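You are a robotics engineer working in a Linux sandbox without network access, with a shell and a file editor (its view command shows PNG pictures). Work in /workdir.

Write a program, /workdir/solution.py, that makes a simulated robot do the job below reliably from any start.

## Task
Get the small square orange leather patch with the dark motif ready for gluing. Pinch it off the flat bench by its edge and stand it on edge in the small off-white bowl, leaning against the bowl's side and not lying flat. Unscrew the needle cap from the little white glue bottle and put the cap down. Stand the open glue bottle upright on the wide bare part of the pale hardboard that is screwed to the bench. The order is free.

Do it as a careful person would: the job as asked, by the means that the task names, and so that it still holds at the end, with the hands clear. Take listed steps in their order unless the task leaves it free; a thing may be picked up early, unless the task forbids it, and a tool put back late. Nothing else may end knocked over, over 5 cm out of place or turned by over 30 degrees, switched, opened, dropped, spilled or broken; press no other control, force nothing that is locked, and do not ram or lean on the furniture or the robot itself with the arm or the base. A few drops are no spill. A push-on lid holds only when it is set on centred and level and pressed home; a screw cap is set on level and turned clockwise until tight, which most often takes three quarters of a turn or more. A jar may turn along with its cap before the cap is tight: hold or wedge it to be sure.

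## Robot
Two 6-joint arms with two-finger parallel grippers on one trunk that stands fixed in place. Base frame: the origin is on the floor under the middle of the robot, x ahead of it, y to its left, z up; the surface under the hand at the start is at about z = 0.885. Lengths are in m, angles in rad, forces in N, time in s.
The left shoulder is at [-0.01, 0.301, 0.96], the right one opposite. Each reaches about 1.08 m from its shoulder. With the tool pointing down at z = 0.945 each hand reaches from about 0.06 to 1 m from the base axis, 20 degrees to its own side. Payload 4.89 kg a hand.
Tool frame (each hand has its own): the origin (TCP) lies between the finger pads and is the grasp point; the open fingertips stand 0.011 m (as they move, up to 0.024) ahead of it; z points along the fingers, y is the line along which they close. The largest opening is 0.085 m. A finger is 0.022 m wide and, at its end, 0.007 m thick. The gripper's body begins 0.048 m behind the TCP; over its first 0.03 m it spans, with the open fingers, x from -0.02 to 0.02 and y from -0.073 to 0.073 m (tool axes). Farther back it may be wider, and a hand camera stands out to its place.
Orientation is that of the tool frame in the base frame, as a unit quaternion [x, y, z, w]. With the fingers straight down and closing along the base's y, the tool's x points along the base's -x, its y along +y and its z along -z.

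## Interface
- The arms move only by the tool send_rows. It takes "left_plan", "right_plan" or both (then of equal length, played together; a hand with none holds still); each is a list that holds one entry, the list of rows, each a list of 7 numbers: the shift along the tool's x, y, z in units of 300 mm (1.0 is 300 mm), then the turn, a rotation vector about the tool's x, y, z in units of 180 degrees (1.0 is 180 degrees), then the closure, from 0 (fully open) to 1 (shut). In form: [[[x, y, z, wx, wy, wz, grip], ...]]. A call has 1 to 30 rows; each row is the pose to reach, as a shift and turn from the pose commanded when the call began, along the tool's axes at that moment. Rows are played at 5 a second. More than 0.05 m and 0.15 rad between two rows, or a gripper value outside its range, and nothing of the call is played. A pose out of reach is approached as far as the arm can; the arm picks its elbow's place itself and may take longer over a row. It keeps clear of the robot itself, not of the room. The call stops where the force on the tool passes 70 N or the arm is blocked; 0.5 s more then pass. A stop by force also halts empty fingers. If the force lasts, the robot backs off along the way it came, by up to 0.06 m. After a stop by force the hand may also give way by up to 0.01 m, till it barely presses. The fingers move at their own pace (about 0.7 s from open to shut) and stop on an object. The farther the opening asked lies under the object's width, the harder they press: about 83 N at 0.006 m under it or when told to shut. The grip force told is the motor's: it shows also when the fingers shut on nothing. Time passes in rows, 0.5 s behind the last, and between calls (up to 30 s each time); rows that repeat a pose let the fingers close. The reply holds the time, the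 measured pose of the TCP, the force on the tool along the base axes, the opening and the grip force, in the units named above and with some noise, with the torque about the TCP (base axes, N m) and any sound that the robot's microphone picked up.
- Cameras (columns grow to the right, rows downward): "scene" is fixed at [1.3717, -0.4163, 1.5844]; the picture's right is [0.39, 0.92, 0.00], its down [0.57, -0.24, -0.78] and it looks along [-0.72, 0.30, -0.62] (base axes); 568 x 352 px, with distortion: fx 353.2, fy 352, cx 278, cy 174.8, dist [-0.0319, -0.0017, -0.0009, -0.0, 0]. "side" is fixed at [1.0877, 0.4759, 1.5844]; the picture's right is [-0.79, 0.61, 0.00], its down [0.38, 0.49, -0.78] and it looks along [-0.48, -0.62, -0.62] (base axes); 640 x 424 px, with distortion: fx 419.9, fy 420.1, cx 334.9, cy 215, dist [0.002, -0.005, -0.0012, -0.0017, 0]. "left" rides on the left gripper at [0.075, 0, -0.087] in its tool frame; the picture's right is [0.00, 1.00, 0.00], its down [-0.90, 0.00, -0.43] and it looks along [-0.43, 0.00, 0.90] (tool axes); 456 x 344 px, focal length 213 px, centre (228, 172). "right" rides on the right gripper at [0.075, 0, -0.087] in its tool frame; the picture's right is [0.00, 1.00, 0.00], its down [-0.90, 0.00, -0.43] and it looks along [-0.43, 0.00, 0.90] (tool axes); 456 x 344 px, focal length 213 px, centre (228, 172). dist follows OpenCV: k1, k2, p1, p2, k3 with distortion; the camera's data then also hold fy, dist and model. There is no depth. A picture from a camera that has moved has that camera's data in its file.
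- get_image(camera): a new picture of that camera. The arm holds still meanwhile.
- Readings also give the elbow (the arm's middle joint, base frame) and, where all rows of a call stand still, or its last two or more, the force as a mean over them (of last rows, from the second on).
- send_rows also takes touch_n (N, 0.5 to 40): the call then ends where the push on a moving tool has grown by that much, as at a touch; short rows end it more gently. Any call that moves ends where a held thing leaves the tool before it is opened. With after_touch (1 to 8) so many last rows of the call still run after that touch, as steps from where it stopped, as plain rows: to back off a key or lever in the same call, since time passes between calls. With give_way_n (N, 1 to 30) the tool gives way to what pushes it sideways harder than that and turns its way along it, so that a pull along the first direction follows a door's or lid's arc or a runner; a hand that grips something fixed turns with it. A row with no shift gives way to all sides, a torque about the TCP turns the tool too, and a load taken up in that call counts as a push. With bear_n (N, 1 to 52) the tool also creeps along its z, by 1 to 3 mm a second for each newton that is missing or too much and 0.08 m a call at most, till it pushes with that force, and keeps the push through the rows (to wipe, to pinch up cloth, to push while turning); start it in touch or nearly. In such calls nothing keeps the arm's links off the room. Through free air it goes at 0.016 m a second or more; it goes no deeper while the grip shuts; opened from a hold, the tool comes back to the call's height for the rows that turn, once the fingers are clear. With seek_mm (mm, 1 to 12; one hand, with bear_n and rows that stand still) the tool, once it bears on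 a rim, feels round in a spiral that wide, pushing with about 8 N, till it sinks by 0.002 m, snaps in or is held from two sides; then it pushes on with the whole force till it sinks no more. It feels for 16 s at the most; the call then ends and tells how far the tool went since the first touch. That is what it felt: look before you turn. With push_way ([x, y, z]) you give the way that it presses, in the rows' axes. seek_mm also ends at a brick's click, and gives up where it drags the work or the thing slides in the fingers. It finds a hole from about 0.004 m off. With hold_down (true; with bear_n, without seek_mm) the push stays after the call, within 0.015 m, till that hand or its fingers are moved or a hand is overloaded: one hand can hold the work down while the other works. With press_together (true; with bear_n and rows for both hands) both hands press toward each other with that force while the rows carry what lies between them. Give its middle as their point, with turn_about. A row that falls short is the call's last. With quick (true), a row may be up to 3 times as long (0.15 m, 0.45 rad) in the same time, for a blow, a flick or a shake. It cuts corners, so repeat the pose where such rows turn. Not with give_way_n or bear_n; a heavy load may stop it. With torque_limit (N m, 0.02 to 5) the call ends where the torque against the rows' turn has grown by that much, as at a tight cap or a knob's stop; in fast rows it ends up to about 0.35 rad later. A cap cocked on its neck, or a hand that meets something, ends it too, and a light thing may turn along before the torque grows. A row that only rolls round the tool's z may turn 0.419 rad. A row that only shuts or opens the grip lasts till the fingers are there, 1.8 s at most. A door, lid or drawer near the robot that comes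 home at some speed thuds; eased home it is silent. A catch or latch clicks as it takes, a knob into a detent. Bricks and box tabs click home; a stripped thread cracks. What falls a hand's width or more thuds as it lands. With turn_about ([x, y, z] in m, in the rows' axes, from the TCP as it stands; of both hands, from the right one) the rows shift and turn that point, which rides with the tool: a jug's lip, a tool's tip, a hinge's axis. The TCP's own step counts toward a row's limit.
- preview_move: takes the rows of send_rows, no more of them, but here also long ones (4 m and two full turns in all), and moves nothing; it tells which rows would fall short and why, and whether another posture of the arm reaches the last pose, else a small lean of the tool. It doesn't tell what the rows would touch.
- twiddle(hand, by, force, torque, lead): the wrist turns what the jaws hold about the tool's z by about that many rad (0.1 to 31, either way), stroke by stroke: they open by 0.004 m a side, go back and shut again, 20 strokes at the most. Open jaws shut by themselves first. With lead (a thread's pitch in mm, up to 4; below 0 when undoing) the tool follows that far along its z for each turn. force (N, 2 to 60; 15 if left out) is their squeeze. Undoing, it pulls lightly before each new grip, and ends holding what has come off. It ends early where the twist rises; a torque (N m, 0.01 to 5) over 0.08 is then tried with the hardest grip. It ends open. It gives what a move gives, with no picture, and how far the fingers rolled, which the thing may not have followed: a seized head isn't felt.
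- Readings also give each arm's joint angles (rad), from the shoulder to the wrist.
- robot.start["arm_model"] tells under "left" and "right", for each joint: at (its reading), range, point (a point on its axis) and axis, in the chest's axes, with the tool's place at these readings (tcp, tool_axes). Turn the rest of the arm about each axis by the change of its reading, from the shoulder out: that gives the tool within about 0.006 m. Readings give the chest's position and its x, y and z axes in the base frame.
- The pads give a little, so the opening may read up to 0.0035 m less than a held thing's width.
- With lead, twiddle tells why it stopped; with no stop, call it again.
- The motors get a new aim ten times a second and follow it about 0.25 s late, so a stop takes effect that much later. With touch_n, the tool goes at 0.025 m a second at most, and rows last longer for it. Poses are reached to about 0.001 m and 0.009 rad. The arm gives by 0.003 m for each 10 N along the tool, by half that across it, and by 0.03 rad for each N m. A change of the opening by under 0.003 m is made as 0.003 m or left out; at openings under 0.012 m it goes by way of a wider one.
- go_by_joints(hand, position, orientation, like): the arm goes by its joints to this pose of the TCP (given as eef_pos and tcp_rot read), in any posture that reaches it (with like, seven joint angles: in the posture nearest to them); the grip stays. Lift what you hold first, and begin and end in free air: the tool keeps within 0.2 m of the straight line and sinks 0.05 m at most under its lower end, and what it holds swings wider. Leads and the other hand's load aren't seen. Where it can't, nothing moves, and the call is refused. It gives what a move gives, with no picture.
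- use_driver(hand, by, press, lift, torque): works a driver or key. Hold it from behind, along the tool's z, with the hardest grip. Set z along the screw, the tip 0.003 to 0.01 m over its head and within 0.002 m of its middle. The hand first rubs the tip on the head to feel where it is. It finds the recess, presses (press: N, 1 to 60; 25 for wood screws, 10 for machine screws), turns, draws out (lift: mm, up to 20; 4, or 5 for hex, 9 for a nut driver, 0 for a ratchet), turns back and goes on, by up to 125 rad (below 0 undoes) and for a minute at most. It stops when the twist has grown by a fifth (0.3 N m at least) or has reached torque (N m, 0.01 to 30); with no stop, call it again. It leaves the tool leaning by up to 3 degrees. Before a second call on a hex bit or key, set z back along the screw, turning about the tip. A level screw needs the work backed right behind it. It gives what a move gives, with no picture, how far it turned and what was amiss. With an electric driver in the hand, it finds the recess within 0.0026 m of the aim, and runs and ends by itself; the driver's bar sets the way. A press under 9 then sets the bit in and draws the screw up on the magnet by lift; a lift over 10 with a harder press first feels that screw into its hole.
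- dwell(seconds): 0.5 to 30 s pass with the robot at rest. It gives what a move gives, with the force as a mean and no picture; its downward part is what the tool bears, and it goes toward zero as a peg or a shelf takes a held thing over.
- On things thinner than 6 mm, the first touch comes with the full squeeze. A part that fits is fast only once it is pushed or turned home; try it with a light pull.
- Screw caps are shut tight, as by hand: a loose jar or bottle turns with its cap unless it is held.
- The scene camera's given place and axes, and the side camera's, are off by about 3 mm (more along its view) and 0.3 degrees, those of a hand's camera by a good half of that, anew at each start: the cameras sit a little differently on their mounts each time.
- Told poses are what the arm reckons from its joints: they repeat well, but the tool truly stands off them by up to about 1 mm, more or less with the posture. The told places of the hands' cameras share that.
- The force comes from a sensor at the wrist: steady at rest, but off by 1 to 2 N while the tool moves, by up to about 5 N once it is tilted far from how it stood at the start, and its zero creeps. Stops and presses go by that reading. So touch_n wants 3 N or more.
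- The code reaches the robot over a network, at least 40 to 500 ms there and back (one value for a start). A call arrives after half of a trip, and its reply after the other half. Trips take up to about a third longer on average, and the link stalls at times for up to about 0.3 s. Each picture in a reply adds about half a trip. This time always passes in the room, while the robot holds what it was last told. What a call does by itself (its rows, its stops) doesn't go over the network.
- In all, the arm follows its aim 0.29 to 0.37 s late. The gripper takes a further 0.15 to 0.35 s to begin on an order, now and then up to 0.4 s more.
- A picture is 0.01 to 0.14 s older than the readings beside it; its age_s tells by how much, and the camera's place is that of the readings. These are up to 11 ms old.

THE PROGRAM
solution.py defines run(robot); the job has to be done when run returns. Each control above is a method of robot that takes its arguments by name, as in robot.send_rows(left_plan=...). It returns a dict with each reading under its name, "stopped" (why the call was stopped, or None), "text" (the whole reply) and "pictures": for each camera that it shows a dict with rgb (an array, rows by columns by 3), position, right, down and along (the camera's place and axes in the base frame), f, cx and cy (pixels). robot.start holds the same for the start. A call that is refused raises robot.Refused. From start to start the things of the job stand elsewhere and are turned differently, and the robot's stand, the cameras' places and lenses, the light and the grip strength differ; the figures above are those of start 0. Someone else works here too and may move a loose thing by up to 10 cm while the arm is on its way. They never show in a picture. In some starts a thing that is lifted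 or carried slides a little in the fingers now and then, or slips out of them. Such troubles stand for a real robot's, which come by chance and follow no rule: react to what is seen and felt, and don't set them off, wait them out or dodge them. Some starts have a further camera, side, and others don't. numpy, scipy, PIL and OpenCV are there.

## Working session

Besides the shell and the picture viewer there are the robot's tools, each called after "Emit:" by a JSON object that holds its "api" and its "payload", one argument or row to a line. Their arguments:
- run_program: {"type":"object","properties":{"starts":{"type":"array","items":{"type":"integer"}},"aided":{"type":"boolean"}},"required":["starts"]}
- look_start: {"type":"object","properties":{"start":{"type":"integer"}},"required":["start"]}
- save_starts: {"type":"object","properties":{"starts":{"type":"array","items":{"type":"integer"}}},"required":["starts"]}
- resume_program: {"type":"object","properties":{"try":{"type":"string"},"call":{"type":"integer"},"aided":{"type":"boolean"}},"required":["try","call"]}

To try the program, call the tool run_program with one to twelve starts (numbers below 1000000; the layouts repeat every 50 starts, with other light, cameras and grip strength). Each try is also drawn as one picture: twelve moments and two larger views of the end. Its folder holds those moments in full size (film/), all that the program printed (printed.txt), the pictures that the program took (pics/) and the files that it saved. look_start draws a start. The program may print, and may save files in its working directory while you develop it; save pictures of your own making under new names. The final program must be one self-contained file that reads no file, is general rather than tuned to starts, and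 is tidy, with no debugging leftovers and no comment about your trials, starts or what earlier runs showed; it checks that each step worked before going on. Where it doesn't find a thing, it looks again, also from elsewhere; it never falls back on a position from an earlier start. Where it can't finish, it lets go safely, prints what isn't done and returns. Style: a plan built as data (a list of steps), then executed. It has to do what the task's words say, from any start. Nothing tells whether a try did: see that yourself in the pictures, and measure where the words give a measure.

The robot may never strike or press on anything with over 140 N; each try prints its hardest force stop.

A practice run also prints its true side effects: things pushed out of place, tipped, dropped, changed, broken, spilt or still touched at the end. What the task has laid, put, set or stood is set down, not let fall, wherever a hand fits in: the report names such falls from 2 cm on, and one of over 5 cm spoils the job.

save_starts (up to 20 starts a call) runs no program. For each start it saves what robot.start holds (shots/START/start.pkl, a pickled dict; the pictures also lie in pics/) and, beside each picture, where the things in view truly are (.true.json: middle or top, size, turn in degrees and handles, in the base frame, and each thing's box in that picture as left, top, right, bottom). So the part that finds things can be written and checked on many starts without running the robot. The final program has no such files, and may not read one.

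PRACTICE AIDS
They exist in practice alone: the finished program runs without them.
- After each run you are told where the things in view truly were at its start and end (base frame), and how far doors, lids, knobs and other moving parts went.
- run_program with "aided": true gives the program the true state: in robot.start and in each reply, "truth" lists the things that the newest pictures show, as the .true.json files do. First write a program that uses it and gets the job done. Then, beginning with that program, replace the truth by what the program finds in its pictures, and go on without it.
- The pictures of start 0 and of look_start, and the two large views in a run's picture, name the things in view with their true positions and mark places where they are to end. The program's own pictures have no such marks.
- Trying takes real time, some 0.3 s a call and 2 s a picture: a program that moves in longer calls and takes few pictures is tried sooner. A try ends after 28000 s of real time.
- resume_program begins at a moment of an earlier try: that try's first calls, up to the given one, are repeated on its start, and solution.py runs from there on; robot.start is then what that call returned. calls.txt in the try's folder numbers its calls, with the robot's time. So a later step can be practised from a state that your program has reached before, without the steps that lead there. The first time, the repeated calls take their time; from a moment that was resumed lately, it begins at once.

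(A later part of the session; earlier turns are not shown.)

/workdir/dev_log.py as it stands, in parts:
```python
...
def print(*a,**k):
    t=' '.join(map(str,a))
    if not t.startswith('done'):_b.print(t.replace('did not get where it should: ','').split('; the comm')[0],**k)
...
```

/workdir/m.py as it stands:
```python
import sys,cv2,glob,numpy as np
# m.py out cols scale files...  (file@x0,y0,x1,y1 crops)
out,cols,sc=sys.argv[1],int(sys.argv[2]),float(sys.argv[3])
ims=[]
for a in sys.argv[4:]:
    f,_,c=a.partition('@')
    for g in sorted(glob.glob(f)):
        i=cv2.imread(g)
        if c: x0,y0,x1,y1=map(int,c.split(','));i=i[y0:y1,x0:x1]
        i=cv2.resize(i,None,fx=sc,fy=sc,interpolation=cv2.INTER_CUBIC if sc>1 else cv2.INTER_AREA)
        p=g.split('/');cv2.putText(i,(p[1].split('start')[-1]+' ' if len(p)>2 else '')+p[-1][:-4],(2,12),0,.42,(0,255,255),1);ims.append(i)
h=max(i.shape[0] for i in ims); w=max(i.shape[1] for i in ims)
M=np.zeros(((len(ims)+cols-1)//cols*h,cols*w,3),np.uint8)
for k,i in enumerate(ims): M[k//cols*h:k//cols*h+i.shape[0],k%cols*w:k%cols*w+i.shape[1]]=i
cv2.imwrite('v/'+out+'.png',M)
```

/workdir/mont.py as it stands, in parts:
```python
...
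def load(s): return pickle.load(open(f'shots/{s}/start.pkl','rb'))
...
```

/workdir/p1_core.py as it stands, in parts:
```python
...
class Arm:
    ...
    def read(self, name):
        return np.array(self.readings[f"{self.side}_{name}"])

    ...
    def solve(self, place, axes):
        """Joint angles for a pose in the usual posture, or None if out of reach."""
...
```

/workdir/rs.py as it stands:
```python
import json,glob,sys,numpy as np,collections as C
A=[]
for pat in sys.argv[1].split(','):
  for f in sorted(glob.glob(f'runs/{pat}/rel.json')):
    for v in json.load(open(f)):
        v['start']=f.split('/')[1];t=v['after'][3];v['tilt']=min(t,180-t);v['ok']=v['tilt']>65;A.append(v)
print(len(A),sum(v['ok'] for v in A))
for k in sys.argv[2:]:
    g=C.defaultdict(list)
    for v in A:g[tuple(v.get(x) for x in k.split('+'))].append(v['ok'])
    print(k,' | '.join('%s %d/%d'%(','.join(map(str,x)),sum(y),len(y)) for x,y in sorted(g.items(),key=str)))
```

Emit:
{"api": "run_program", "payload": {
  "starts": [1,2,4,5,6,9,11,13,14,16,20,24],
  "aided": true
}}

```text
start 1: the program ran to its end; ended at 1306 s after 733 calls; force stops 0; side effects: none; picture: runs/036_start1/film.png
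truly, at the start (base frame, m): square leather patch middle [0.368, -0.161, 0.886], turned -35.0 degrees; dye dish middle [0.513, -0.044, 0.903], turned 91.0 degrees; glue bottle middle [0.988, 0.191, 0.923], turned -90.0 degrees; bare hardboard top [0.76, -0.325, 0.888], turned -90.0 degrees; leather pocket strip middle [0.753, 0.134, 0.89], turned -86.0 degrees; leather pocket strip middle [0.756, 0.125, 0.892], turned -90.0 degrees; leather pocket strip middle [0.765, 0.113, 0.894], turned -98.0 degrees; leather pocket strip middle [0.767, 0.112, 0.895], turned -98.0 degrees; lever punch ram middle [0.76, -0.575, 1.066], slid to -0.0 (shut 0.0, open 0.036); rounded leather panel middle [0.746, 0.292, 0.896], turned -85.0 degrees; rounded leather panel middle [0.736, 0.306, 0.893], turned -86.0 degrees; rounded leather panel middle [0.73, 0.313, 0.891], turned -89.0 degrees
truly, at the end (base frame, m): square leather patch middle [0.558, -0.025, 0.913], turned -93.0 degrees; dye dish middle [0.535, -0.018, 0.903], turned 89.0 degrees; glue bottle middle [0.988, 0.191, 0.923], turned -90.0 degrees; bare hardboard top [0.76, -0.325, 0.888], turned -90.0 degrees; camouflage wallet blank middle [0.778, -0.054, 0.892], turned -104.0 degrees; leather pocket strip middle [0.765, 0.113, 0.894], turned -98.0 degrees; leather pocket strip middle [0.767, 0.112, 0.895], turned -98.0 degrees; leather pocket strip middle [0.756, 0.125, 0.892], turned -90.0 degrees; leather pocket strip middle [0.753, 0.134, 0.89], turned -86.0 degrees; grid mat middle [0.829, 0.1, 0.889], turned -90.0 degrees; rounded leather panel middle [0.746, 0.292, 0.896], turned -85.0 degrees; rounded leather panel middle [0.747, 0.297, 0.894], turned -83.0 degrees; rounded leather panel middle [0.736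, 0.306, 0.893], turned -86.0 degrees; rounded leather panel middle [0.73, 0.313, 0.891], turned -89.0 degrees
truly, parts that move: lever punch ram slides from 0 (shut) to 36 (open) mm: -0 at the start, -0 to -0 on the way, -0 at the end; lever punch lever turns from 0 (shut) to 90 (open) degrees: -0 at the start, -0 to -0 on the way, -0 at the end
23 6

start 2: the program ran to its end; ended at 1352 s after 672 calls; force stops 0; side effects: none; picture: runs/036_start2/film.png
truly, at the start (base frame, m): square leather patch middle [0.307, 0.011, 0.886], turned 118.0 degrees; dye dish middle [0.452, -0.217, 0.903], turned -86.0 degrees; glue bottle middle [0.938, 0.141, 0.923], turned -90.0 degrees; bare hardboard top [0.71, -0.375, 0.888], turned -90.0 degrees; camouflage wallet blank middle [0.728, -0.104, 0.892], turned -104.0 degrees; rounded leather panel middle [0.696, 0.242, 0.896], turned -85.0 degrees; rounded leather panel middle [0.68, 0.263, 0.891], turned -89.0 degrees; rounded leather panel middle [0.686, 0.256, 0.893], turned -86.0 degrees; rounded leather panel middle [0.697, 0.247, 0.894], turned -83.0 degrees; leather pocket strip middle [0.703, 0.084, 0.89], turned -86.0 degrees; leather pocket strip middle [0.706, 0.075, 0.892], turned -90.0 degrees; leather pocket strip middle [0.715, 0.063, 0.894], turned -98.0 degrees; leather pocket strip middle [0.717, 0.062, 0.895], turned -98.0 degrees; rosette tooling stamp middle [0.675, -0.506, 0.893], turned -90.0 degrees
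truly, at the end (base frame, m): square leather patch middle [0.49, -0.209, 0.898], turned 87.0 degrees; dye dish middle [0.489, -0.209, 0.903], turned -69.0 degrees; glue bottle middle [0.938, 0.141, 0.923], turned -90.0 degrees; bare hardboard top [0.71, -0.375, 0.888], turned -90.0 degrees; camouflage wallet blank middle [0.728, -0.104, 0.892], turned -104.0 degrees; rosette tooling stamp middle [0.675, -0.506, 0.893], turned -90.0 degrees; leather pocket strip middle [0.715, 0.063, 0.894], turned -98.0 degrees; leather pocket strip middle [0.717, 0.062, 0.895], turned -98.0 degrees; leather pocket strip middle [0.706, 0.075, 0.892], turned -90.0 degrees; leather pocket strip middle [0.703, 0.084, 0.89], turned -86.0 degrees; grid mat middle [0.779, 0.05, 0.889], turned -90.0 degrees; rotary tool middle [0.676, 0.397, 0.9], turned -6.0 degrees; sandpaper piece middle [0.855, -0.462, 0.888], its own corners [[0.827, -0.454, 0.888], [0.849, -0.493, 0.888], [0.883, -0.468, 0.888], [0.861, -0.432, 0.888]], 100% lying open
truly, parts that move: lever punch ram slides from 0 (shut) to 36 (open) mm: -0 at the start, -0 to -0 on the way, -0 at the end; lever punch lever turns from 0 (shut) to 90 (open) degrees: -0 at the start, -0 to -0 on the way, -0 at the end
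26 2

start 4: the program ran to its end; ended at 1392 s after 652 calls; force stops 0; side effects: none; picture: runs/036_start4/film.png
truly, at the start (base frame, m): square leather patch middle [0.447, 0.203, 0.886], turned -54.0 degrees; dye dish middle [0.394, -0.032, 0.903], turned 35.0 degrees; glue bottle middle [0.938, 0.191, 0.923], turned -90.0 degrees; bare hardboard top [0.71, -0.325, 0.888], turned -90.0 degrees; rotary tool switch middle [0.641, 0.451, 0.918], slid to 0.0 (shut 0.0, open 0.007); rounded leather panel middle [0.68, 0.313, 0.891], turned -89.0 degrees; rounded leather panel middle [0.686, 0.306, 0.893], turned -86.0 degrees; rounded leather panel middle [0.696, 0.292, 0.896], turned -85.0 degrees; rounded leather panel middle [0.697, 0.297, 0.894], turned -83.0 degrees; rosette tooling stamp middle [0.675, -0.456, 0.893], turned -90.0 degrees; rotary tool middle [0.676, 0.447, 0.9], turned -6.0 degrees; camouflage wallet blank middle [0.728, -0.054, 0.892], turned -104.0 degrees; lever punch ram middle [0.71, -0.575, 1.066], slid to -0.0 (shut 0.0, open 0.036); sanding drum middle [0.776, 0.435, 0.9], turned to 0.0 degrees (shut 0.0, open 360.0); leather pocket strip middle [0.703, 0.134, 0.89], turned -86.0 degrees; leather pocket strip middle [0.706, 0.125, 0.892], turned -90.0 degrees
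truly, at the end (base frame, m): square leather patch middle [0.413, -0.012, 0.912], turned -167.0 degrees; dye dish middle [0.409, -0.036, 0.903], turned 44.0 degrees; glue bottle middle [0.938, 0.191, 0.923], turned -90.0 degrees; bare hardboard top [0.71, -0.325, 0.888], turned -90.0 degrees; camouflage wallet blank middle [0.728, -0.054, 0.892], turned -104.0 degrees; leather pocket strip middle [0.715, 0.113, 0.894], turned -98.0 degrees; leather pocket strip middle [0.706, 0.125, 0.892], turned -90.0 degrees; leather pocket strip middle [0.717, 0.112, 0.895], turned -98.0 degrees; leather pocket strip middle [0.703, 0.134, 0.89], turned -86.0 degrees; rotary tool switch middle [0.641, 0.451, 0.918], slid to 0.0 (shut 0.0, open 0.007); grid mat middle [0.779, 0.1, 0.889], turned -90.0 degrees; rotary tool middle [0.676, 0.447, 0.9], turned -6.0 degrees; rounded leather panel middle [0.68, 0.313, 0.891], turned -89.0 degrees; rounded leather panel middle [0.696, 0.292, 0.896], turned -85.0 degrees; rounded leather panel middle [0.686, 0.306, 0.893], turned -86.0 degrees; rounded leather panel middle [0.697, 0.297, 0.894], turned -83.0 degrees
truly, parts that move: rotary tool switch slides from 0 (shut) to 7 (open) mm: 0 at the start, 0 to 0 on the way, 0 at the end; lever punch ram slides from 0 (shut) to 36 (open) mm: -0 at the start, -0 to -0 on the way, -0 at the end; sanding drum turns from 0 (shut) to 360 (open) degrees: 0 at the start, 0 to 0 on the way, 0 at the end; lever punch lever turns from 0 (shut) to 90 (open) degrees: -0 at the start, -0 to -0 on the way, -0 at the end
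15 3

start 5: the program ran to its end; ended at 1409 s after 756 calls; force stops 0; side effects: dye dish was pushed out of place; picture: runs/036_start5/film.png
truly, at the start (base frame, m): square leather patch middle [0.345, -0.091, 0.886], turned 29.0 degrees; dye dish middle [0.456, -0.138, 0.903], turned -60.0 degrees; glue bottle middle [0.938, 0.141, 0.923], turned -90.0 degrees; bare hardboard top [0.71, -0.375, 0.888], turned -90.0 degrees; rounded leather panel middle [0.696, 0.242, 0.896], turned -85.0 degrees; rounded leather panel middle [0.686, 0.256, 0.893], turned -86.0 degrees; rounded leather panel middle [0.68, 0.263, 0.891], turned -89.0 degrees; rounded leather panel middle [0.697, 0.247, 0.894], turned -83.0 degrees; leather pocket strip middle [0.703, 0.084, 0.89], turned -86.0 degrees; leather pocket strip middle [0.706, 0.075, 0.892], turned -90.0 degrees; leather pocket strip middle [0.715, 0.063, 0.894], turned -98.0 degrees; leather pocket strip middle [0.717, 0.062, 0.895], turned -98.0 degrees; rotary tool switch middle [0.641, 0.401, 0.918], slid to 0.0 (shut 0.0, open 0.007); rotary tool middle [0.676, 0.397, 0.9], turned -6.0 degrees; camouflage wallet blank middle [0.728, -0.104, 0.892], turned -104.0 degrees; grid mat middle [0.779, 0.05, 0.889], turned -90.0 degrees
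truly, at the end (base frame, m): square leather patch middle [0.437, -0.038, 0.913], turned -16.0 degrees; dye dish middle [0.426, -0.06, 0.903], turned -69.0 degrees; glue bottle middle [0.938, 0.141, 0.923], turned -90.0 degrees; bare hardboard top [0.71, -0.375, 0.888], turned -90.0 degrees; camouflage wallet blank middle [0.728, -0.104, 0.892], turned -104.0 degrees; leather pocket strip middle [0.706, 0.075, 0.892], turned -90.0 degrees; leather pocket strip middle [0.715, 0.063, 0.894], turned -98.0 degrees; leather pocket strip middle [0.703, 0.084, 0.89], turned -86.0 degrees; leather pocket strip middle [0.717, 0.062, 0.895], turned -98.0 degrees; rotary tool switch middle [0.641, 0.401, 0.918], slid to 0.0 (shut 0.0, open 0.007); grid mat middle [0.779, 0.05, 0.889], turned -90.0 degrees; rounded leather panel middle [0.696, 0.242, 0.896], turned -85.0 degrees; rotary tool middle [0.676, 0.397, 0.9], turned -6.0 degrees; rounded leather panel middle [0.686, 0.256, 0.893], turned -86.0 degrees; rounded leather panel middle [0.697, 0.247, 0.894], turned -83.0 degrees; rounded leather panel middle [0.68, 0.263, 0.891], turned -89.0 degrees
truly, parts that move: rotary tool switch slides from 0 (shut) to 7 (open) mm: 0 at the start, 0 to 0 on the way, 0 at the end; lever punch ram slides from 0 (shut) to 36 (open) mm: -0 at the start, -0 to -0 on the way, -0 at the end; lever punch lever turns from 0 (shut) to 90 (open) degrees: -0 at the start, -0 to -0 on the way, -0 at the end
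19 7

start 6: the program ran to its end; ended at 1354 s after 712 calls; force stops 0; side effects: none; picture: runs/036_start6/film.png
truly, at the start (base frame, m): square leather patch middle [0.504, 0.055, 0.886], turned -156.0 degrees; dye dish middle [0.47, -0.086, 0.903], turned -158.0 degrees; glue bottle middle [0.988, 0.141, 0.923], turned -90.0 degrees; bare hardboard top [0.76, -0.375, 0.888], turned -90.0 degrees; rounded leather panel middle [0.73, 0.263, 0.891], turned -89.0 degrees; rounded leather panel middle [0.736, 0.256, 0.893], turned -86.0 degrees; rounded leather panel middle [0.746, 0.242, 0.896], turned -85.0 degrees; rounded leather panel middle [0.747, 0.247, 0.894], turned -83.0 degrees; leather pocket strip middle [0.753, 0.084, 0.89], turned -86.0 degrees; leather pocket strip middle [0.756, 0.075, 0.892], turned -90.0 degrees; rotary tool middle [0.726, 0.397, 0.9], turned -6.0 degrees; leather pocket strip middle [0.765, 0.063, 0.894], turned -98.0 degrees; leather pocket strip middle [0.767, 0.062, 0.895], turned -98.0 degrees
truly, at the end (base frame, m): square leather patch middle [0.429, -0.142, 0.913], turned -94.0 degrees; dye dish middle [0.406, -0.134, 0.903], turned -163.0 degrees; glue bottle middle [0.988, 0.141, 0.923], turned -90.0 degrees; bare hardboard top [0.76, -0.375, 0.888], turned -90.0 degrees; camouflage wallet blank middle [0.778, -0.104, 0.892], turned -104.0 degrees; leather pocket strip middle [0.765, 0.063, 0.894], turned -98.0 degrees; leather pocket strip middle [0.756, 0.075, 0.892], turned -90.0 degrees; leather pocket strip middle [0.767, 0.062, 0.895], turned -98.0 degrees; leather pocket strip middle [0.753, 0.084, 0.89], turned -86.0 degrees
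truly, parts that move: lever punch ram slides from 0 (shut) to 36 (open) mm: -0 at the start, -0 to -0 on the way, -0 at the end; lever punch lever turns from 0 (shut) to 90 (open) degrees: -0 at the start, -0 to -0 on the way, -0 at the end
21 4

start 9: the program ran to its end; ended at 1308 s after 663 calls; force stops 0; side effects: none; picture: runs/036_start9/film.png
truly, at the start (base frame, m): square leather patch middle [0.326, 0.018, 0.886], turned -162.0 degrees; dye dish middle [0.492, -0.055, 0.903], turned 171.0 degrees; glue bottle middle [0.938, 0.191, 0.923], turned -90.0 degrees; bare hardboard top [0.71, -0.325, 0.888], turned -90.0 degrees; lever punch ram middle [0.71, -0.575, 1.066], slid to -0.0 (shut 0.0, open 0.036); rosette tooling stamp middle [0.675, -0.456, 0.893], turned -90.0 degrees; lever punch lever middle [0.738, -0.629, 1.221], turned to -0.0 degrees (shut 0.0, open 90.0); camouflage wallet blank middle [0.728, -0.054, 0.892], turned -104.0 degrees; sandpaper piece middle [0.855, -0.412, 0.888], its own corners [[0.827, -0.404, 0.888], [0.849, -0.443, 0.888], [0.883, -0.418, 0.888], [0.861, -0.382, 0.888]], 100% lying open; rounded leather panel middle [0.696, 0.292, 0.896], turned -85.0 degrees; rounded leather panel middle [0.68, 0.313, 0.891], turned -89.0 degrees; rounded leather panel middle [0.686, 0.306, 0.893], turned -86.0 degrees; sandpaper strip middle [0.925, -0.296, 0.894], its own corners [[0.883, -0.289, 0.888], [0.862, -0.307, 0.888], [0.982, -0.329, 0.888], [0.958, -0.282, 0.888]], 77% lying open; rounded leather panel middle [0.697, 0.297, 0.894], turned -83.0 degrees; leather pocket strip middle [0.703, 0.134, 0.89], turned -86.0 degrees; leather pocket strip middle [0.706, 0.125, 0.892], turned -90.0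 degrees
truly, at the end (base frame, m): square leather patch middle [0.474, 0.0, 0.913], turned -169.0 degrees; dye dish middle [0.485, -0.02, 0.903], turned 174.0 degrees; glue bottle middle [0.938, 0.191, 0.923], turned -90.0 degrees; bare hardboard top [0.71, -0.325, 0.888], turned -90.0 degrees; camouflage wallet blank middle [0.728, -0.054, 0.892], turned -104.0 degrees; leather pocket strip middle [0.715, 0.113, 0.894], turned -98.0 degrees; leather pocket strip middle [0.717, 0.112, 0.895], turned -98.0 degrees; leather pocket strip middle [0.706, 0.125, 0.892], turned -90.0 degrees; leather pocket strip middle [0.703, 0.134, 0.89], turned -86.0 degrees; grid mat middle [0.779, 0.1, 0.889], turned -90.0 degrees; rounded leather panel middle [0.696, 0.292, 0.896], turned -85.0 degrees; rounded leather panel middle [0.697, 0.297, 0.894], turned -83.0 degrees; rounded leather panel middle [0.686, 0.306, 0.893], turned -86.0 degrees; rounded leather panel middle [0.68, 0.313, 0.891], turned -89.0 degrees; rotary tool middle [0.676, 0.447, 0.9], turned -6.0 degrees
truly, parts that move: lever punch ram slides from 0 (shut) to 36 (open) mm: -0 at the start, -0 to -0 on the way, -0 at the end; lever punch lever turns from 0 (shut) to 90 (open) degrees: -0 at the start, -0 to -0 on the way, -0 at the end; rotary tool switch slides from 0 (shut) to 7 (open) mm: 0 at the start, 0 to 0 on the way, 0 at the end
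23 0

start 11: the program ran to its end; ended at 1320 s after 597 calls; force stops 0; side effects: dye dish was pushed out of place; picture: runs/036_start11/film.png
truly, at the start (base frame, m): square leather patch middle [0.449, -0.084, 0.886], turned 9.0 degrees; dye dish middle [0.488, -0.234, 0.903], turned -168.0 degrees; glue bottle middle [0.938, 0.141, 0.923], turned -90.0 degrees; bare hardboard top [0.71, -0.375, 0.888], turned -90.0 degrees; leather pocket strip middle [0.703, 0.084, 0.89], turned -86.0 degrees; leather pocket strip middle [0.706, 0.075, 0.892], turned -90.0 degrees; leather pocket strip middle [0.715, 0.063, 0.894], turned -98.0 degrees; leather pocket strip middle [0.717, 0.063, 0.895], turned -98.0 degrees; rosette tooling stamp middle [0.675, -0.506, 0.893], turned -90.0 degrees; rounded leather panel middle [0.695, 0.242, 0.896], turned -85.0 degrees; rounded leather panel middle [0.686, 0.256, 0.893], turned -86.0 degrees; rounded leather panel middle [0.68, 0.263, 0.891], turned -89.0 degrees; rounded leather panel middle [0.697, 0.247, 0.894], turned -83.0 degrees; lever punch ram middle [0.71, -0.625, 1.066], slid to -0.0 (shut 0.0, open 0.036); camouflage wallet blank middle [0.728, -0.104, 0.892], turned -104.0 degrees; grid mat middle [0.779, 0.05, 0.889], turned -90.0 degrees
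truly, at the end (base frame, m): square leather patch middle [0.39, -0.216, 0.913], turned 138.0 degrees; dye dish middle [0.402, -0.195, 0.903], turned -173.0 degrees; glue bottle middle [0.938, 0.141, 0.923], turned -90.0 degrees; bare hardboard top [0.71, -0.375, 0.888], turned -90.0 degrees; camouflage wallet blank middle [0.728, -0.104, 0.892], turned -104.0 degrees; lever punch ram middle [0.71, -0.625, 1.066], slid to -0.0 (shut 0.0, open 0.036); lever punch lever middle [0.738, -0.679, 1.221], turned to -0.0 degrees (shut 0.0, open 90.0); leather pocket strip middle [0.715, 0.063, 0.894], turned -98.0 degrees; leather pocket strip middle [0.717, 0.063, 0.895], turned -98.0 degrees; leather pocket strip middle [0.706, 0.075, 0.892], turned -90.0 degrees; leather pocket strip middle [0.703, 0.084, 0.89], turned -86.0 degrees; rosette tooling stamp middle [0.675, -0.506, 0.893], turned -90.0 degrees
truly, parts that move: lever punch ram slides from 0 (shut) to 36 (open) mm: -0 at the start, -0 to -0 on the way, -0 at the end; lever punch lever turns from 0 (shut) to 90 (open) degrees: -0 at the start, -0 to -0 on the way, -0 at the end
13 4

start 13: the program ran to its end; ended at 878 s after 493 calls; force stops 0; side effects: none; picture: runs/036_start13/film.png
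truly, at the start (base frame, m): square leather patch middle [0.421, -0.09, 0.886], turned -161.0 degrees; dye dish middle [0.34, -0.198, 0.903], turned 140.0 degrees; glue bottle middle [0.938, 0.091, 0.923], turned -90.0 degrees; bare hardboard top [0.71, -0.425, 0.888], turned -90.0 degrees; rounded leather panel middle [0.68, 0.213, 0.891], turned -89.0 degrees; rounded leather panel middle [0.686, 0.206, 0.893], turned -86.0 degrees; rounded leather panel middle [0.695, 0.192, 0.896], turned -85.0 degrees; rounded leather panel middle [0.697, 0.197, 0.894], turned -83.0 degrees; lever punch ram middle [0.71, -0.675, 1.066], slid to -0.0 (shut 0.0, open 0.036); rotary tool switch middle [0.641, 0.351, 0.918], slid to 0.0 (shut 0.0, open 0.007); rosette tooling stamp middle [0.675, -0.556, 0.893], turned -90.0 degrees; rotary tool middle [0.676, 0.347, 0.9], turned -6.0 degrees; leather pocket strip middle [0.703, 0.034, 0.89], turned -86.0 degrees; leather pocket strip middle [0.706, 0.025, 0.892], turned -90.0 degrees; leather pocket strip middle [0.715, 0.013, 0.894], turned -98.0 degrees; leather pocket strip middle [0.717, 0.013, 0.895], turned -98.0 degrees
truly, at the end (base frame, m): square leather patch middle [0.374, -0.298, 0.886], turned -35.0 degrees; dye dish middle [0.374, -0.224, 0.903], turned 123.0 degrees; glue bottle middle [0.938, 0.091, 0.923], turned -90.0 degrees; bare hardboard top [0.71, -0.425, 0.888], turned -90.0 degrees; camouflage wallet blank middle [0.728, -0.154, 0.892], turned -104.0 degrees; leather pocket strip middle [0.715, 0.013, 0.894], turned -98.0 degrees; leather pocket strip middle [0.717, 0.013, 0.895], turned -98.0 degrees; leather pocket strip middle [0.706, 0.025, 0.892], turned -90.0 degrees; leather pocket strip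 middle [0.703, 0.034, 0.89], turned -86.0 degrees; rotary tool middle [0.676, 0.347, 0.9], turned -6.0 degrees; rosette tooling stamp middle [0.675, -0.556, 0.893], turned -90.0 degrees
truly, parts that move: lever punch ram slides from 0 (shut) to 36 (open) mm: -0 at the start, -0 to -0 on the way, -0 at the end; rotary tool switch slides from 0 (shut) to 7 (open) mm: 0 at the start, 0 to 0 on the way, 0 at the end; lever punch lever turns from 0 (shut) to 90 (open) degrees: -0 at the start, -0 to -0 on the way, -0 at the end
12 6

start 14: the program ran to its end; ended at 1340 s after 763 calls; force stops 0; side effects: dye dish was pushed out of place; picture: runs/036_start14/film.png
truly, at the start (base frame, m): square leather patch middle [0.284, 0.02, 0.886], turned -178.0 degrees; dye dish middle [0.277, -0.161, 0.903], turned 32.0 degrees; glue bottle middle [0.888, 0.141, 0.923], turned -90.0 degrees; bare hardboard top [0.66, -0.375, 0.888], turned -90.0 degrees; rounded leather panel middle [0.646, 0.242, 0.896], turned -85.0 degrees; rounded leather panel middle [0.636, 0.256, 0.893], turned -86.0 degrees; rounded leather panel middle [0.63, 0.263, 0.891], turned -89.0 degrees; rounded leather panel middle [0.647, 0.247, 0.894], turned -83.0 degrees; rotary tool switch middle [0.591, 0.401, 0.918], slid to 0.0 (shut 0.0, open 0.007); rotary tool middle [0.626, 0.397, 0.9], turned -6.0 degrees; leather pocket strip middle [0.653, 0.084, 0.89], turned -86.0 degrees; leather pocket strip middle [0.656, 0.075, 0.892], turned -90.0 degrees; leather pocket strip middle [0.667, 0.062, 0.895], turned -98.0 degrees; leather pocket strip middle [0.665, 0.063, 0.894], turned -98.0 degrees; camouflage wallet blank middle [0.678, -0.104, 0.892], turned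 -104.0 degrees; sanding drum middle [0.726, 0.385, 0.9], turned to 0.0 degrees (shut 0.0, open 360.0)
truly, at the end (base frame, m): square leather patch middle [0.291, -0.224, 0.913], turned 56.0 degrees; dye dish middle [0.313, -0.232, 0.903], turned 27.0 degrees; glue bottle middle [0.888, 0.141, 0.923], turned -90.0 degrees; bare hardboard top [0.66, -0.375, 0.888], turned -90.0 degrees; rotary tool switch middle [0.591, 0.401, 0.918], slid to 0.0 (shut 0.0, open 0.007); camouflage wallet blank middle [0.678, -0.104, 0.892], turned -104.0 degrees; rotary tool middle [0.626, 0.397, 0.9], turned -6.0 degrees; rosette tooling stamp middle [0.625, -0.506, 0.893], turned -90.0 degrees; rounded leather panel middle [0.63, 0.263, 0.891], turned -89.0 degrees; rounded leather panel middle [0.636, 0.256, 0.893], turned -86.0 degrees; rounded leather panel middle [0.647, 0.247, 0.894], turned -83.0 degrees; rounded leather panel middle [0.646, 0.242, 0.896], turned -85.0 degrees
truly, parts that move: rotary tool switch slides from 0 (shut) to 7 (open) mm: 0 at the start, 0 to 0 on the way, 0 at the end; sanding drum turns from 0 (shut) to 360 (open) degrees: 0 at the start, 0 to 0 on the way, 0 at the end; lever punch ram slides from 0 (shut) to 36 (open) mm: -0 at the start, -0 to -0 on the way, -0 at the end; lever punch lever turns from 0 (shut) to 90 (open) degrees: -0 at the start, -0 to -0 on the way, -0 at the end; top drawer slides from 0 (shut) to 475 (open) mm: 0 at the start, 0 to 0 on the way, 0 at the end
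22 6

start 16: the program ran to its end; ended at 1404 s after 801 calls; force stops 0; side effects: none; picture: runs/036_start16/film.png
truly, at the start (base frame, m): square leather patch middle [0.273, -0.131, 0.886], turned 4.0 degrees; dye dish middle [0.359, -0.275, 0.903], turned -149.0 degrees; glue bottle middle [0.938, 0.141, 0.923], turned -90.0 degrees; bare hardboard top [0.71, -0.375, 0.888], turned -90.0 degrees; leather pocket strip middle [0.703, 0.084, 0.89], turned -86.0 degrees; leather pocket strip middle [0.706, 0.075, 0.892], turned -90.0 degrees; leather pocket strip middle [0.715, 0.063, 0.894], turned -98.0 degrees; leather pocket strip middle [0.717, 0.062, 0.895], turned -98.0 degrees; rounded leather panel middle [0.696, 0.242, 0.896], turned -85.0 degrees; rounded leather panel middle [0.697, 0.247, 0.894], turned -83.0 degrees; rounded leather panel middle [0.686, 0.256, 0.893], turned -86.0 degrees; rounded leather panel middle [0.68, 0.263, 0.891], turned -89.0 degrees; grid mat middle [0.779, 0.05, 0.889], turned -90.0 degrees; camouflage wallet blank middle [0.728, -0.104, 0.892], turned -104.0 degrees; rosette tooling stamp middle [0.675, -0.506, 0.893], turned -90.0 degrees; rotary tool switch middle [0.641, 0.401, 0.918], slid to 0.0 (shut 0.0, open 0.007)
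truly, at the end (base frame, m): square leather patch middle [0.344, -0.309, 0.913], turned -31.0 degrees; dye dish middle [0.362, -0.294, 0.903], turned -146.0 degrees; glue bottle middle [0.938, 0.141, 0.923], turned -90.0 degrees; bare hardboard top [0.71, -0.375, 0.888], turned -90.0 degrees; rosette tooling stamp middle [0.675, -0.506, 0.893], turned -90.0 degrees; rotary tool middle [0.676, 0.397, 0.9], turned -6.0 degrees; camouflage wallet blank middle [0.728, -0.104, 0.892], turned -104.0 degrees
truly, parts that move: rotary tool switch slides from 0 (shut) to 7 (open) mm: 0 at the start, 0 to 0 on the way, 0 at the end; lever punch ram slides from 0 (shut) to 36 (open) mm: -0 at the start, -0 to -0 on the way, -0 at the end; lever punch lever turns from 0 (shut) to 90 (open) degrees: -0 at the start, -0 to -0 on the way, -0 at the end; top drawer slides from 0 (shut) to 475 (open) mm: 0 at the start, 0 to 0 on the way, 0 at the end; second drawer slides from 0 (shut) to 475 (open) mm: 0 at the start, 0 to 0 on the way, 0 at the end
20 4

start 20: the program ran to its end; ended at 1317 s after 673 calls; force stops 0; side effects: dye dish was pushed out of place; picture: runs/036_start20/film.png
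truly, at the start (base frame, m): square leather patch middle [0.343, -0.281, 0.886], turned -138.0 degrees; dye dish middle [0.478, -0.154, 0.903], turned -158.0 degrees; glue bottle middle [0.938, 0.141, 0.923], turned -90.0 degrees; bare hardboard top [0.71, -0.375, 0.888], turned -90.0 degrees; rounded leather panel middle [0.695, 0.242, 0.896], turned -85.0 degrees; rounded leather panel middle [0.68, 0.263, 0.891], turned -89.0 degrees; rounded leather panel middle [0.686, 0.256, 0.893], turned -86.0 degrees; rounded leather panel middle [0.697, 0.247, 0.894], turned -83.0 degrees; lever punch ram middle [0.71, -0.625, 1.066], slid to -0.0 (shut 0.0, open 0.036); rosette tooling stamp middle [0.675, -0.506, 0.893], turned -90.0 degrees; leather pocket strip middle [0.703, 0.084, 0.89], turned -86.0 degrees; leather pocket strip middle [0.706, 0.075, 0.892], turned -90.0 degrees; rotary tool switch middle [0.641, 0.401, 0.918], slid to 0.0 (shut 0.0, open 0.007); leather pocket strip middle [0.715, 0.063, 0.894], turned -98.0 degrees; leather pocket strip middle [0.717, 0.063, 0.895], turned -98.0 degrees
truly, at the end (base frame, m): square leather patch middle [0.435, -0.09, 0.913], turned -118.0 degrees; dye dish middle [0.454, -0.104, 0.903], turned -160.0 degrees; glue bottle middle [0.938, 0.141, 0.923], turned -90.0 degrees; bare hardboard top [0.71, -0.375, 0.888], turned -90.0 degrees; camouflage wallet blank middle [0.728, -0.104, 0.892], turned -104.0 degrees; leather pocket strip middle [0.715, 0.063, 0.894], turned -98.0 degrees; leather pocket strip middle [0.717, 0.063, 0.895], turned -98.0 degrees; leather pocket strip middle [0.706, 0.075, 0.892], turned -90.0 degrees; leather pocket strip middle [0.703, 0.084, 0.89], turned -86.0 degrees; grid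 mat middle [0.779, 0.05, 0.889], turned -90.0 degrees; rotary tool switch middle [0.641, 0.401, 0.918], slid to 0.0 (shut 0.0, open 0.007); rotary tool middle [0.676, 0.397, 0.9], turned -6.0 degrees; rounded leather panel middle [0.695, 0.242, 0.896], turned -85.0 degrees; rounded leather panel middle [0.697, 0.247, 0.894], turned -83.0 degrees; rounded leather panel middle [0.686, 0.256, 0.893], turned -86.0 degrees; rounded leather panel middle [0.68, 0.263, 0.891], turned -89.0 degrees
truly, parts that move: lever punch ram slides from 0 (shut) to 36 (open) mm: -0 at the start, -0 to -0 on the way, -0 at the end; rotary tool switch slides from 0 (shut) to 7 (open) mm: 0 at the start, 0 to 0 on the way, 0 at the end; lever punch lever turns from 0 (shut) to 90 (open) degrees: -0 at the start, -0 to -0 on the way, -0 at the end
22 2

start 24: the program ran to its end; ended at 1384 s after 679 calls; force stops 0; side effects: none; picture: runs/036_start24/film.png
truly, at the start (base frame, m): square leather patch middle [0.479, -0.174, 0.886], turned 83.0 degrees; dye dish middle [0.283, -0.156, 0.903], turned -83.0 degrees; glue bottle middle [0.938, 0.141, 0.923], turned -90.0 degrees; bare hardboard top [0.71, -0.375, 0.888], turned -90.0 degrees; lever punch ram middle [0.71, -0.625, 1.066], slid to -0.0 (shut 0.0, open 0.036); lever punch lever middle [0.738, -0.679, 1.221], turned to -0.0 degrees (shut 0.0, open 90.0); rosette tooling stamp middle [0.675, -0.506, 0.893], turned -90.0 degrees; sandpaper piece middle [0.855, -0.462, 0.888], its own corners [[0.827, -0.454, 0.888], [0.849, -0.493, 0.888], [0.883, -0.468, 0.888], [0.861, -0.432, 0.888]], 100% lying open; leather pocket strip middle [0.703, 0.084, 0.89], turned -86.0 degrees; leather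 pocket strip middle [0.706, 0.075, 0.892], turned -90.0 degrees; leather pocket strip middle [0.715, 0.063, 0.894], turned -98.0 degrees; leather pocket strip middle [0.717, 0.062, 0.895], turned -98.0 degrees; rounded leather panel middle [0.696, 0.242, 0.896], turned -85.0 degrees; rounded leather panel middle [0.686, 0.256, 0.893], turned -86.0 degrees; rounded leather panel middle [0.68, 0.263, 0.891], turned -89.0 degrees; rounded leather panel middle [0.697, 0.247, 0.894], turned -83.0 degrees
truly, at the end (base frame, m): square leather patch middle [0.293, -0.184, 0.913], turned -174.0 degrees; dye dish middle [0.297, -0.16, 0.903], turned -95.0 degrees; glue bottle middle [0.938, 0.141, 0.923], turned -90.0 degrees; bare hardboard top [0.71, -0.375, 0.888], turned -90.0 degrees; rotary tool middle [0.676, 0.397, 0.9], turned -6.0 degrees; camouflage wallet blank middle [0.728, -0.104, 0.892], turned -104.0 degrees
truly, parts that move: lever punch ram slides from 0 (shut) to 36 (open) mm: -0 at the start, -0 to -0 on the way, -0 at the end; lever punch lever turns from 0 (shut) to 90 (open) degrees: -0 at the start, -0 to -0 on the way, -0 at the end
21 2
```

```bash
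cd /workdir; python3 rs.py '036_*' lean floor open roll behind fresh start floor+open floor+lean floor+roll floor+behind open+behind | sed 's/036_start//g'; python3 - <<'P'
import json,glob,collections as C
c=C.Counter()
for f in sorted(glob.glob('/workdir/runs/036_*/errs.json')):
    e=json.load(open(f));print(f.split('/')[3][9:],[(t,int(b*1e3),m[:44].replace('the ','')) for t,b,m in e])
P
```

```text
237 175
lean 10 82/122 | 13 93/115
floor touch 94/120 | up 81/117
open 0.0436 102/124 | 0.0465 73/113
roll 0 99/127 | 1 76/110
behind 0.012 73/106 | 0.015 102/131
fresh False 96/136 | True 79/101
start 1 20/23 | 11 8/13 | 13 8/12 | 14 17/22 | 16 13/20 | 2 22/26 | 20 17/22 | 24 14/21 | 4 9/15 | 5 15/19 | 6 15/21 | 9 17/23
floor+open touch,0.0436 53/61 | touch,0.0465 41/59 | up,0.0436 49/63 | up,0.0465 32/54
floor+lean touch,10 47/61 | touch,13 47/59 | up,10 35/61 | up,13 46/56
floor+roll touch,0 57/70 | touch,1 37/50 | up,0 42/57 | up,1 39/60
floor+behind touch,0.012 43/58 | touch,0.015 51/62 | up,0.012 30/48 | up,0.015 51/69
open+behind 0.0436,0.012 42/54 | 0.0436,0.015 60/70 | 0.0465,0.012 31/52 | 0.0465,0.015 42/61
1 [(398, 15, 'right hand did not get where it should: '), (676, 15, 'regrip'), (822, 12, 'regrip'), (989, 15, 'regrip'), (1115, 12, 'regrip'), (1182, 15, 'patch lies in bowl')]
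11 [(396, 15, 'regrip'), (931, 12, 'regrip'), (999, 15, 'patch lies in bowl'), (1137, 12, 'right hand did not get where it should: ')]
13 [(357, 15, 'right hand did not get where it should: '), (501, 15, 'right hand did not get where it should: '), (741, 12, 'right hand did not get where it should: '), (778, 12, 'patch is not between fingers'), (820, 12, 'patch is not between fingers'), (863, 15, 'patch is not between fingers')]
14 [(199, 15, 'right hand did not get where it should: '), (292, 15, 'there is no room to pinch patch'), (442, 12, 'patch lies in bowl'), (545, 15, 'patch has slid too far between finge'), (617, 12, 'regrip'), (1178, 12, 'patch is not between fingers')]
16 [(402, 15, 'there is no room to pinch patch'), (723, 15, 'regrip'), (845, 12, 'regrip'), (1275, 12, 'regrip')]
2 [(646, 12, 'regrip'), (1030, 12, 'regrip')]
20 [(309, 15, 'patch has slid too far between finge'), (1032, 12, 'right hand did not get where it should: ')]
24 [(318, 12, 'patch is not between fingers'), (467, 12, 'right hand did not get where it should: ')]
4 [(157, 15, 'regrip'), (1089, 12, 'there is no room to pinch patch'), (1259, 15, 'regrip')]
5 [(124, 12, 'right hand did not get where it should: '), (204, 15, 'patch lies in bowl'), (358, 12, 'regrip'), (480, 15, 'regrip'), (774, 15, 'regrip'), (873, 12, 'patch has slid too far between finge'), (1160, 12, 'regrip')]
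6 [(544, 15, 'right hand did not get where it should: '), (665, 15, 'regrip'), (886, 15, 'regrip'), (1282, 12, 'there is no room to pinch patch')]
```

```bash
cd /workdir && cat > rs2.py <<'P'
import sys;sys.argv=sys.argv[:2];exec(open('rs.py').read())
f=lambda t:min(t,180-t)
print('fail at open',sum(f(v['opened'][3])<=65 for v in A),'at withdraw',sum(f(v['opened'][3])>65 and not v['ok'] for v in A))
print(C.Counter(v['tilt'] for v in A).most_common(40))
def by(name,g,edges):
    x=np.array([g(v) for v in A]);ok=np.array([v['ok'] for v in A]);k=np.digitize(x,edges)
    print(name,' | '.join('%s:%d/%d'%('<' if j==0 else edges[j-1],ok[k==j].sum(),(k==j).sum()) for j in range(len(edges)+1)))
by('tilt before',lambda v:f(v['before'][3]),[74,76,77,78,79,80,81,82])
by('back',lambda v:-v['before'][0],[22,22.5,23,23.5,24,24.5])
by('side',lambda v:v['before'][1],[-1.5,-.7,0,.7,1.5])
by('z',lambda v:v['before'][2]*1e3,[913,914,915,916])
by('fz',lambda v:v['before'][6][2],[0,.5,1,1.5,2,3])
by('grip',lambda v:v['before'][8],[3,5,7,9,12])
by('w',lambda v:v['before'][7]*1e3,[41.3,41.5,41.7,42,42.3])
by('wopen',lambda v:v['opened'][7]*1e3,[43,43.5,44,44.5,45,46,46.5,47])
by('tcpz',lambda v:v['before'][5][2]*1e3-920,[19,20,21,22,23,24,25,26,27])
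by('slope',lambda v:v['slope'],[48,51,53,55,57,60])
by('skew',lambda v:np.degrees(v['skews'][0]),[-1,0,1,1.7,2.3])
by('touched',lambda v:v['touched'],[.5])
by('flipped',lambda v:v['before'][3]>90,[.5])
by('facet',lambda v:(v['heading']-v['yaw'])%22.5,[3.75,7.5,11.25,15,18.75])
by('facet30',lambda v:(v['heading']-v['yaw'])%30,[5,10,15,20,25])
by('dir',lambda v:(v['heading']-v['yaw'])%360,list(range(30,360,30)))
X=np.array([[1,v['lean']==13,v['floor']=='touch',v['open']<.045,v['roll'],v['behind']>.013,v['fresh']] for v in A],float);y=np.array([v['ok'] for v in A],float);w=np.zeros(X.shape[1])
for _ in range(30):p=1/(1+np.exp(-X@w));H=X.T@(X*(p*(1-p))[:,None]);w+=np.linalg.solve(H,X.T@(y-p))
print('const lean13 touch narrow roll behind fresh',w.round(2),np.sqrt(np.diag(np.linalg.inv(H))).round(2))
P
python3 rs2.py '036_*'; python3 rs.py '036_*' lean+open+floor
```

```text
237 175
fail at open 60 at withdraw 2
[(79, 32), (77, 29), (78, 28), (76, 24), (75, 17), (80, 16), (74, 11), (15, 11), (22, 10), (72, 6), (73, 6), (16, 6), (17, 5), (14, 5), (21, 4), (63, 3), (71, 3), (18, 3), (55, 2), (81, 2), (25, 2), (20, 2), (58, 2), (24, 1), (56, 1), (23, 1), (60, 1), (68, 1), (19, 1), (26, 1), (47, 1)]
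tilt before <:0/3 | 74:12/14 | 76:22/28 | 77:24/33 | 78:31/37 | 79:37/42 | 80:29/37 | 81:16/28 | 82:4/15
back <:0/3 | 22:1/2 | 22.5:5/9 | 23:26/45 | 23.5:27/36 | 24:67/86 | 24.5:49/56
side <:9/16 | -1.5:48/61 | -0.7:30/37 | 0:48/60 | 0.7:34/48 | 1.5:6/15
z <:0/2 | 913:81/100 | 914:71/106 | 915:22/26 | 916:1/3
fz <:45/63 | 0:34/46 | 0.5:40/54 | 1:35/46 | 1.5:18/22 | 2:3/5 | 3:0/1
grip <:6/10 | 3:5/9 | 5:58/74 | 7:86/112 | 9:5/8 | 12:15/24
w <:0/1 | 41.3:5/6 | 41.5:67/84 | 41.7:47/60 | 42:56/86 | 42.3:0/0
wopen <:0/0 | 43:0/0 | 43.5:10/13 | 44:56/68 | 44.5:36/43 | 45:2/2 | 46:44/66 | 46.5:19/33 | 47:8/12
tcpz <:5/8 | 19:21/35 | 20:29/40 | 21:22/33 | 22:35/45 | 23:38/49 | 24:18/20 | 25:3/3 | 26:3/3 | 27:1/1
slope <:2/3 | 48:8/16 | 51:42/60 | 53:74/96 | 55:46/59 | 57:3/3 | 60:0/0
skew <:28/46 | -1:4/11 | 0:38/49 | 1:21/27 | 1.7:59/70 | 2.3:25/34
touched <:9/16 | 0.5:166/221
flipped <:142/177 | 0.5:33/60
facet <:30/38 | 3.75:24/37 | 7.5:27/40 | 11.25:30/37 | 15:28/36 | 18.75:36/49
facet30 <:24/36 | 5:35/47 | 10:26/34 | 15:27/36 | 20:29/39 | 25:34/45
dir <:17/22 | 30:21/28 | 60:8/15 | 90:20/24 | 120:15/19 | 150:9/12 | 180:10/15 | 210:24/28 | 240:10/20 | 270:7/10 | 300:20/24 | 330:14/20
const lean13 touch narrow roll behind fresh [-0.29  0.85  0.56  1.04 -0.53  0.55  0.43] [0.4  0.32 0.32 0.32 0.32 0.32 0.32]
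237 175
lean+open+floor 10,0.0436,touch 30/34 | 10,0.0436,up 22/33 | 10,0.0465,touch 17/27 | 10,0.0465,up 13/28 | 13,0.0436,touch 23/27 | 13,0.0436,up 27/30 | 13,0.0465,touch 24/32 | 13,0.0465,up 19/26
```

```bash
cd /workdir && cat > rs3.py <<'P'
import sys;sys.argv=sys.argv[:2];exec(open('rs.py').read())
f=lambda t:min(t,180-t)
def fit(A,F):
    X=np.array([[1]+[g(v) for g in F.values()] for v in A],float);y=np.array([v['ok'] for v in A],float);w=np.zeros(X.shape[1])
    for _ in range(30):p=1/(1+np.exp(-X@w));H=X.T@(X*(p*(1-p))[:,None])+.05*np.eye(len(w));w+=np.linalg.solve(H,X.T@(y-p)-.05*w)
    print(len(A),int(y.sum()),', '.join('%s %.2f(%.2f)'%x for x in zip(['c']+list(F),w,np.sqrt(np.diag(np.linalg.inv(H))))))
F=dict(steep=lambda v:max(f(v['before'][3])-79,0),low=lambda v:max(77-f(v['before'][3]),0),touch=lambda v:v['floor']=='touch',narrow=lambda v:v['open']<.045,roll=lambda v:v['roll'],behind=lambda v:v['behind']>.013,flip=lambda v:v['before'][3]>90,side=lambda v:abs(v['before'][1]),fresh=lambda v:v['fresh'],touched=lambda v:v['touched'])
fit(A,F);fit([v for v in A if v['before'][3]<90],F);fit([v for v in A if v['before'][3]>90],F)
for v in A:
    if v['open']<.045 and not v['ok']:
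        b=v['before'];print(v['start'][9:],round(v['t']),v['lean'],v['floor'],'roll',v['roll'],'top%.1f'%(v['top']*1e3),v['behind'],'F' if v['fresh'] else 'r',v['touched'],b[:4],'f',b[6],b[7],b[8],'sk%.1f'%np.degrees(v['skews'][0]),v['after'][3])
P
python3 rs3.py '036_*'
```

```text
237 175
237 175 c 1.04(0.73), steep -0.76(0.18), low -0.42(0.26), touch 0.65(0.36), narrow 1.08(0.37), roll -0.90(0.38), behind 0.53(0.35), flip -1.26(0.40), side -0.76(0.31), fresh 0.39(0.38), touched 1.02(0.59)
177 142 c 0.17(0.87), steep -0.52(0.21), low -0.31(0.28), touch 0.38(0.42), narrow 1.09(0.44), roll -0.45(0.44), behind 0.35(0.42), flip 0.00(4.47), side -0.61(0.34), fresh 0.65(0.47), touched 1.50(0.67)
60 33 c 1.08(3.28), steep -1.78(0.55), low -0.58(1.22), touch 1.65(0.85), narrow 1.45(0.83), roll -2.66(1.13), behind 0.60(0.74), flip 1.08(3.28), side -0.72(0.90), fresh 0.42(0.84), touched -0.43(1.26)
1 561 10 up roll 1 top-0.3 0.015 r True [-24.5, -0.8, 0.914, 78] f [0.6, -0.3, 0.1] 0.0419 6.4 sk0.5 17
11 545 13 touch roll 1 top0.5 0.015 r True [-23.8, 1.3, 0.913, 102] f [0.7, -0.3, -0.6] 0.0422 17.1 sk-1.0 124
11 664 10 up roll 0 top-0.4 0.015 F True [-23.3, 0.1, 0.915, 98] f [-0.2, -0.4, -0.7] 0.0422 7.8 sk-1.4 165
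11 781 13 up roll 1 top0.7 0.012 F True [-24.3, 0.2, 0.915, 103] f [0.0, -0.6, -1.4] 0.0422 4.5 sk-1.3 158
13 277 13 up roll 1 top-1.4 0.015 F True [-24.3, 0.2, 0.914, 76] f [-1.3, 0.8, -1.3] 0.0415 7.3 sk2.7 22
13 706 10 up roll 1 top0.4 0.012 r True [-24.1, 1.9, 0.914, 99] f [0.2, -0.4, 0.3] 0.0422 28.2 sk-0.8 158
14 994 13 up roll 1 top-0.9 0.012 r True [-23.8, -1.3, 0.914, 81] f [-0.9, 1.7, -0.2] 0.0416 8.1 sk1.8 14
16 327 13 touch roll 0 top0.9 0.012 r True [-22.8, 0.5, 0.913, 98] f [0.5, 1.8, 0.2] 0.042 23.1 sk-0.5 165
16 1103 10 up roll 0 top0.5 0.015 r True [-24.1, 0.7, 0.914, 99] f [1.7, -0.2, 0.5] 0.042 6.8 sk-1.4 158
2 1237 10 up roll 0 top1.1 0.012 r True [-23.2, 1.0, 0.914, 99] f [-1.6, -2.3, 0.2] 0.0416 6.8 sk-2.6 164
2 1351 10 up roll 1 top0.6 0.012 F True [-23.0, 1.8, 0.914, 98] f [-0.5, -1.3, 1.0] 0.0419 7.0 sk-1.2 158
20 1004 13 touch roll 1 top-1.2 0.015 r True [-23.8, 1.3, 0.913, 78] f [1.1, 0.8, 1.2] 0.0416 5.9 sk2.3 55
20 1182 10 touch roll 0 top-0.8 0.012 r True [-23.3, 0.1, 0.913, 80] f [0.1, 0.2, 1.3] 0.0416 6.9 sk2.5 14
24 566 10 touch roll 1 top0.4 0.015 r True [-23.2, 1.8, 0.913, 98] f [0.7, 1.4, 1.0] 0.0419 16.5 sk-0.7 164
4 322 10 up roll 1 top-1.2 0.015 r True [-22.0, 0.2, 0.914, 81] f [0.0, -2.0, -0.1] 0.0421 7.2 sk2.2 63
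4 836 10 up roll 1 top0.6 0.012 F True [-24.0, 1.0, 0.917, 101] f [-0.2, 0.1, 0.5] 0.0416 10.1 sk-1.1 158
4 988 10 touch roll 1 top-1.4 0.012 r True [-23.4, 0.1, 0.913, 81] f [0.2, -2.0, 0.9] 0.0421 7.5 sk2.6 58
5 96 13 touch roll 1 top-0.4 0.012 r True [-23.2, -2.2, 0.913, 77] f [0.1, 1.8, -0.8] 0.042 7.8 sk0.8 63
5 617 10 up roll 0 top-1.7 0.012 r True [-23.2, -2.2, 0.914, 82] f [0.4, 1.7, -2.5] 0.042 18.3 sk2.0 18
5 1017 10 touch roll 0 top1.0 0.015 r False [-23.0, 1.8, 0.913, 98] f [0.3, 2.6, 1.4] 0.042 9.3 sk-1.1 165
6 142 10 up roll 0 top-1.3 0.012 r True [-23.1, -0.9, 0.914, 80] f [-0.5, -0.6, -0.3] 0.0421 7.3 sk2.1 14
6 772 10 up roll 1 top-0.7 0.015 F False [-23.8, -0.9, 0.914, 79] f [0.0, 0.4, -0.8] 0.0421 7.2 sk1.3 47
```

```bash
cd /workdir
cat > at.py <<'P'
import glob,json,sys,subprocess
def pics(run):
    out=[];k=0
    for l in open(f'runs/{run}/calls.txt'):
        c,t,_,w=l.split()[:4]
        if w=='get_image':k+=1;out.append((float(t),glob.glob(f'runs/{run}/pics/{int(c)+k:03d}_*.png')[0]))
    return out
if __name__=='__main__':
    fs=[];n=int(sys.argv[3])
    for f in sorted(glob.glob(f'runs/{sys.argv[1]}/errs.json')):
        run=f.split('/')[1];P=pics(run)
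        for t,b,m in json.load(open(f)):
            if sys.argv[2] in m:
                i=max(j for j,p in enumerate(P) if p[0]<t+1);fs+=[P[min(j,len(P)-1)][1] for j in range(i-n+2,i+2)];print(run,t,round(t-P[i][0]),end='; ')
    subprocess.run(['python3','m.py','a',sys.argv[4],sys.argv[5]]+fs)
P
python3 at.py '036_*' 'did not get' 2 6 0.42
```

```text
Traceback (most recent call last):
  File "/workdir/at.py", line 11, in <module>
    run=f.split('/')[1];P=pics(run)
                          ~~~~^^^^^
  File "/workdir/at.py", line 6, in pics
    if w=='get_image':k+=1;out.append((float(t),glob.glob(f'runs/{run}/pics/{int(c)+k:03d}_*.png')[0]))
                                                ~~~~~~~~~~~~~~~~~~~~~~~~~~~~~~~~~~~~~~~~~~~~~~~~~~^^^
IndexError: list index out of range
```

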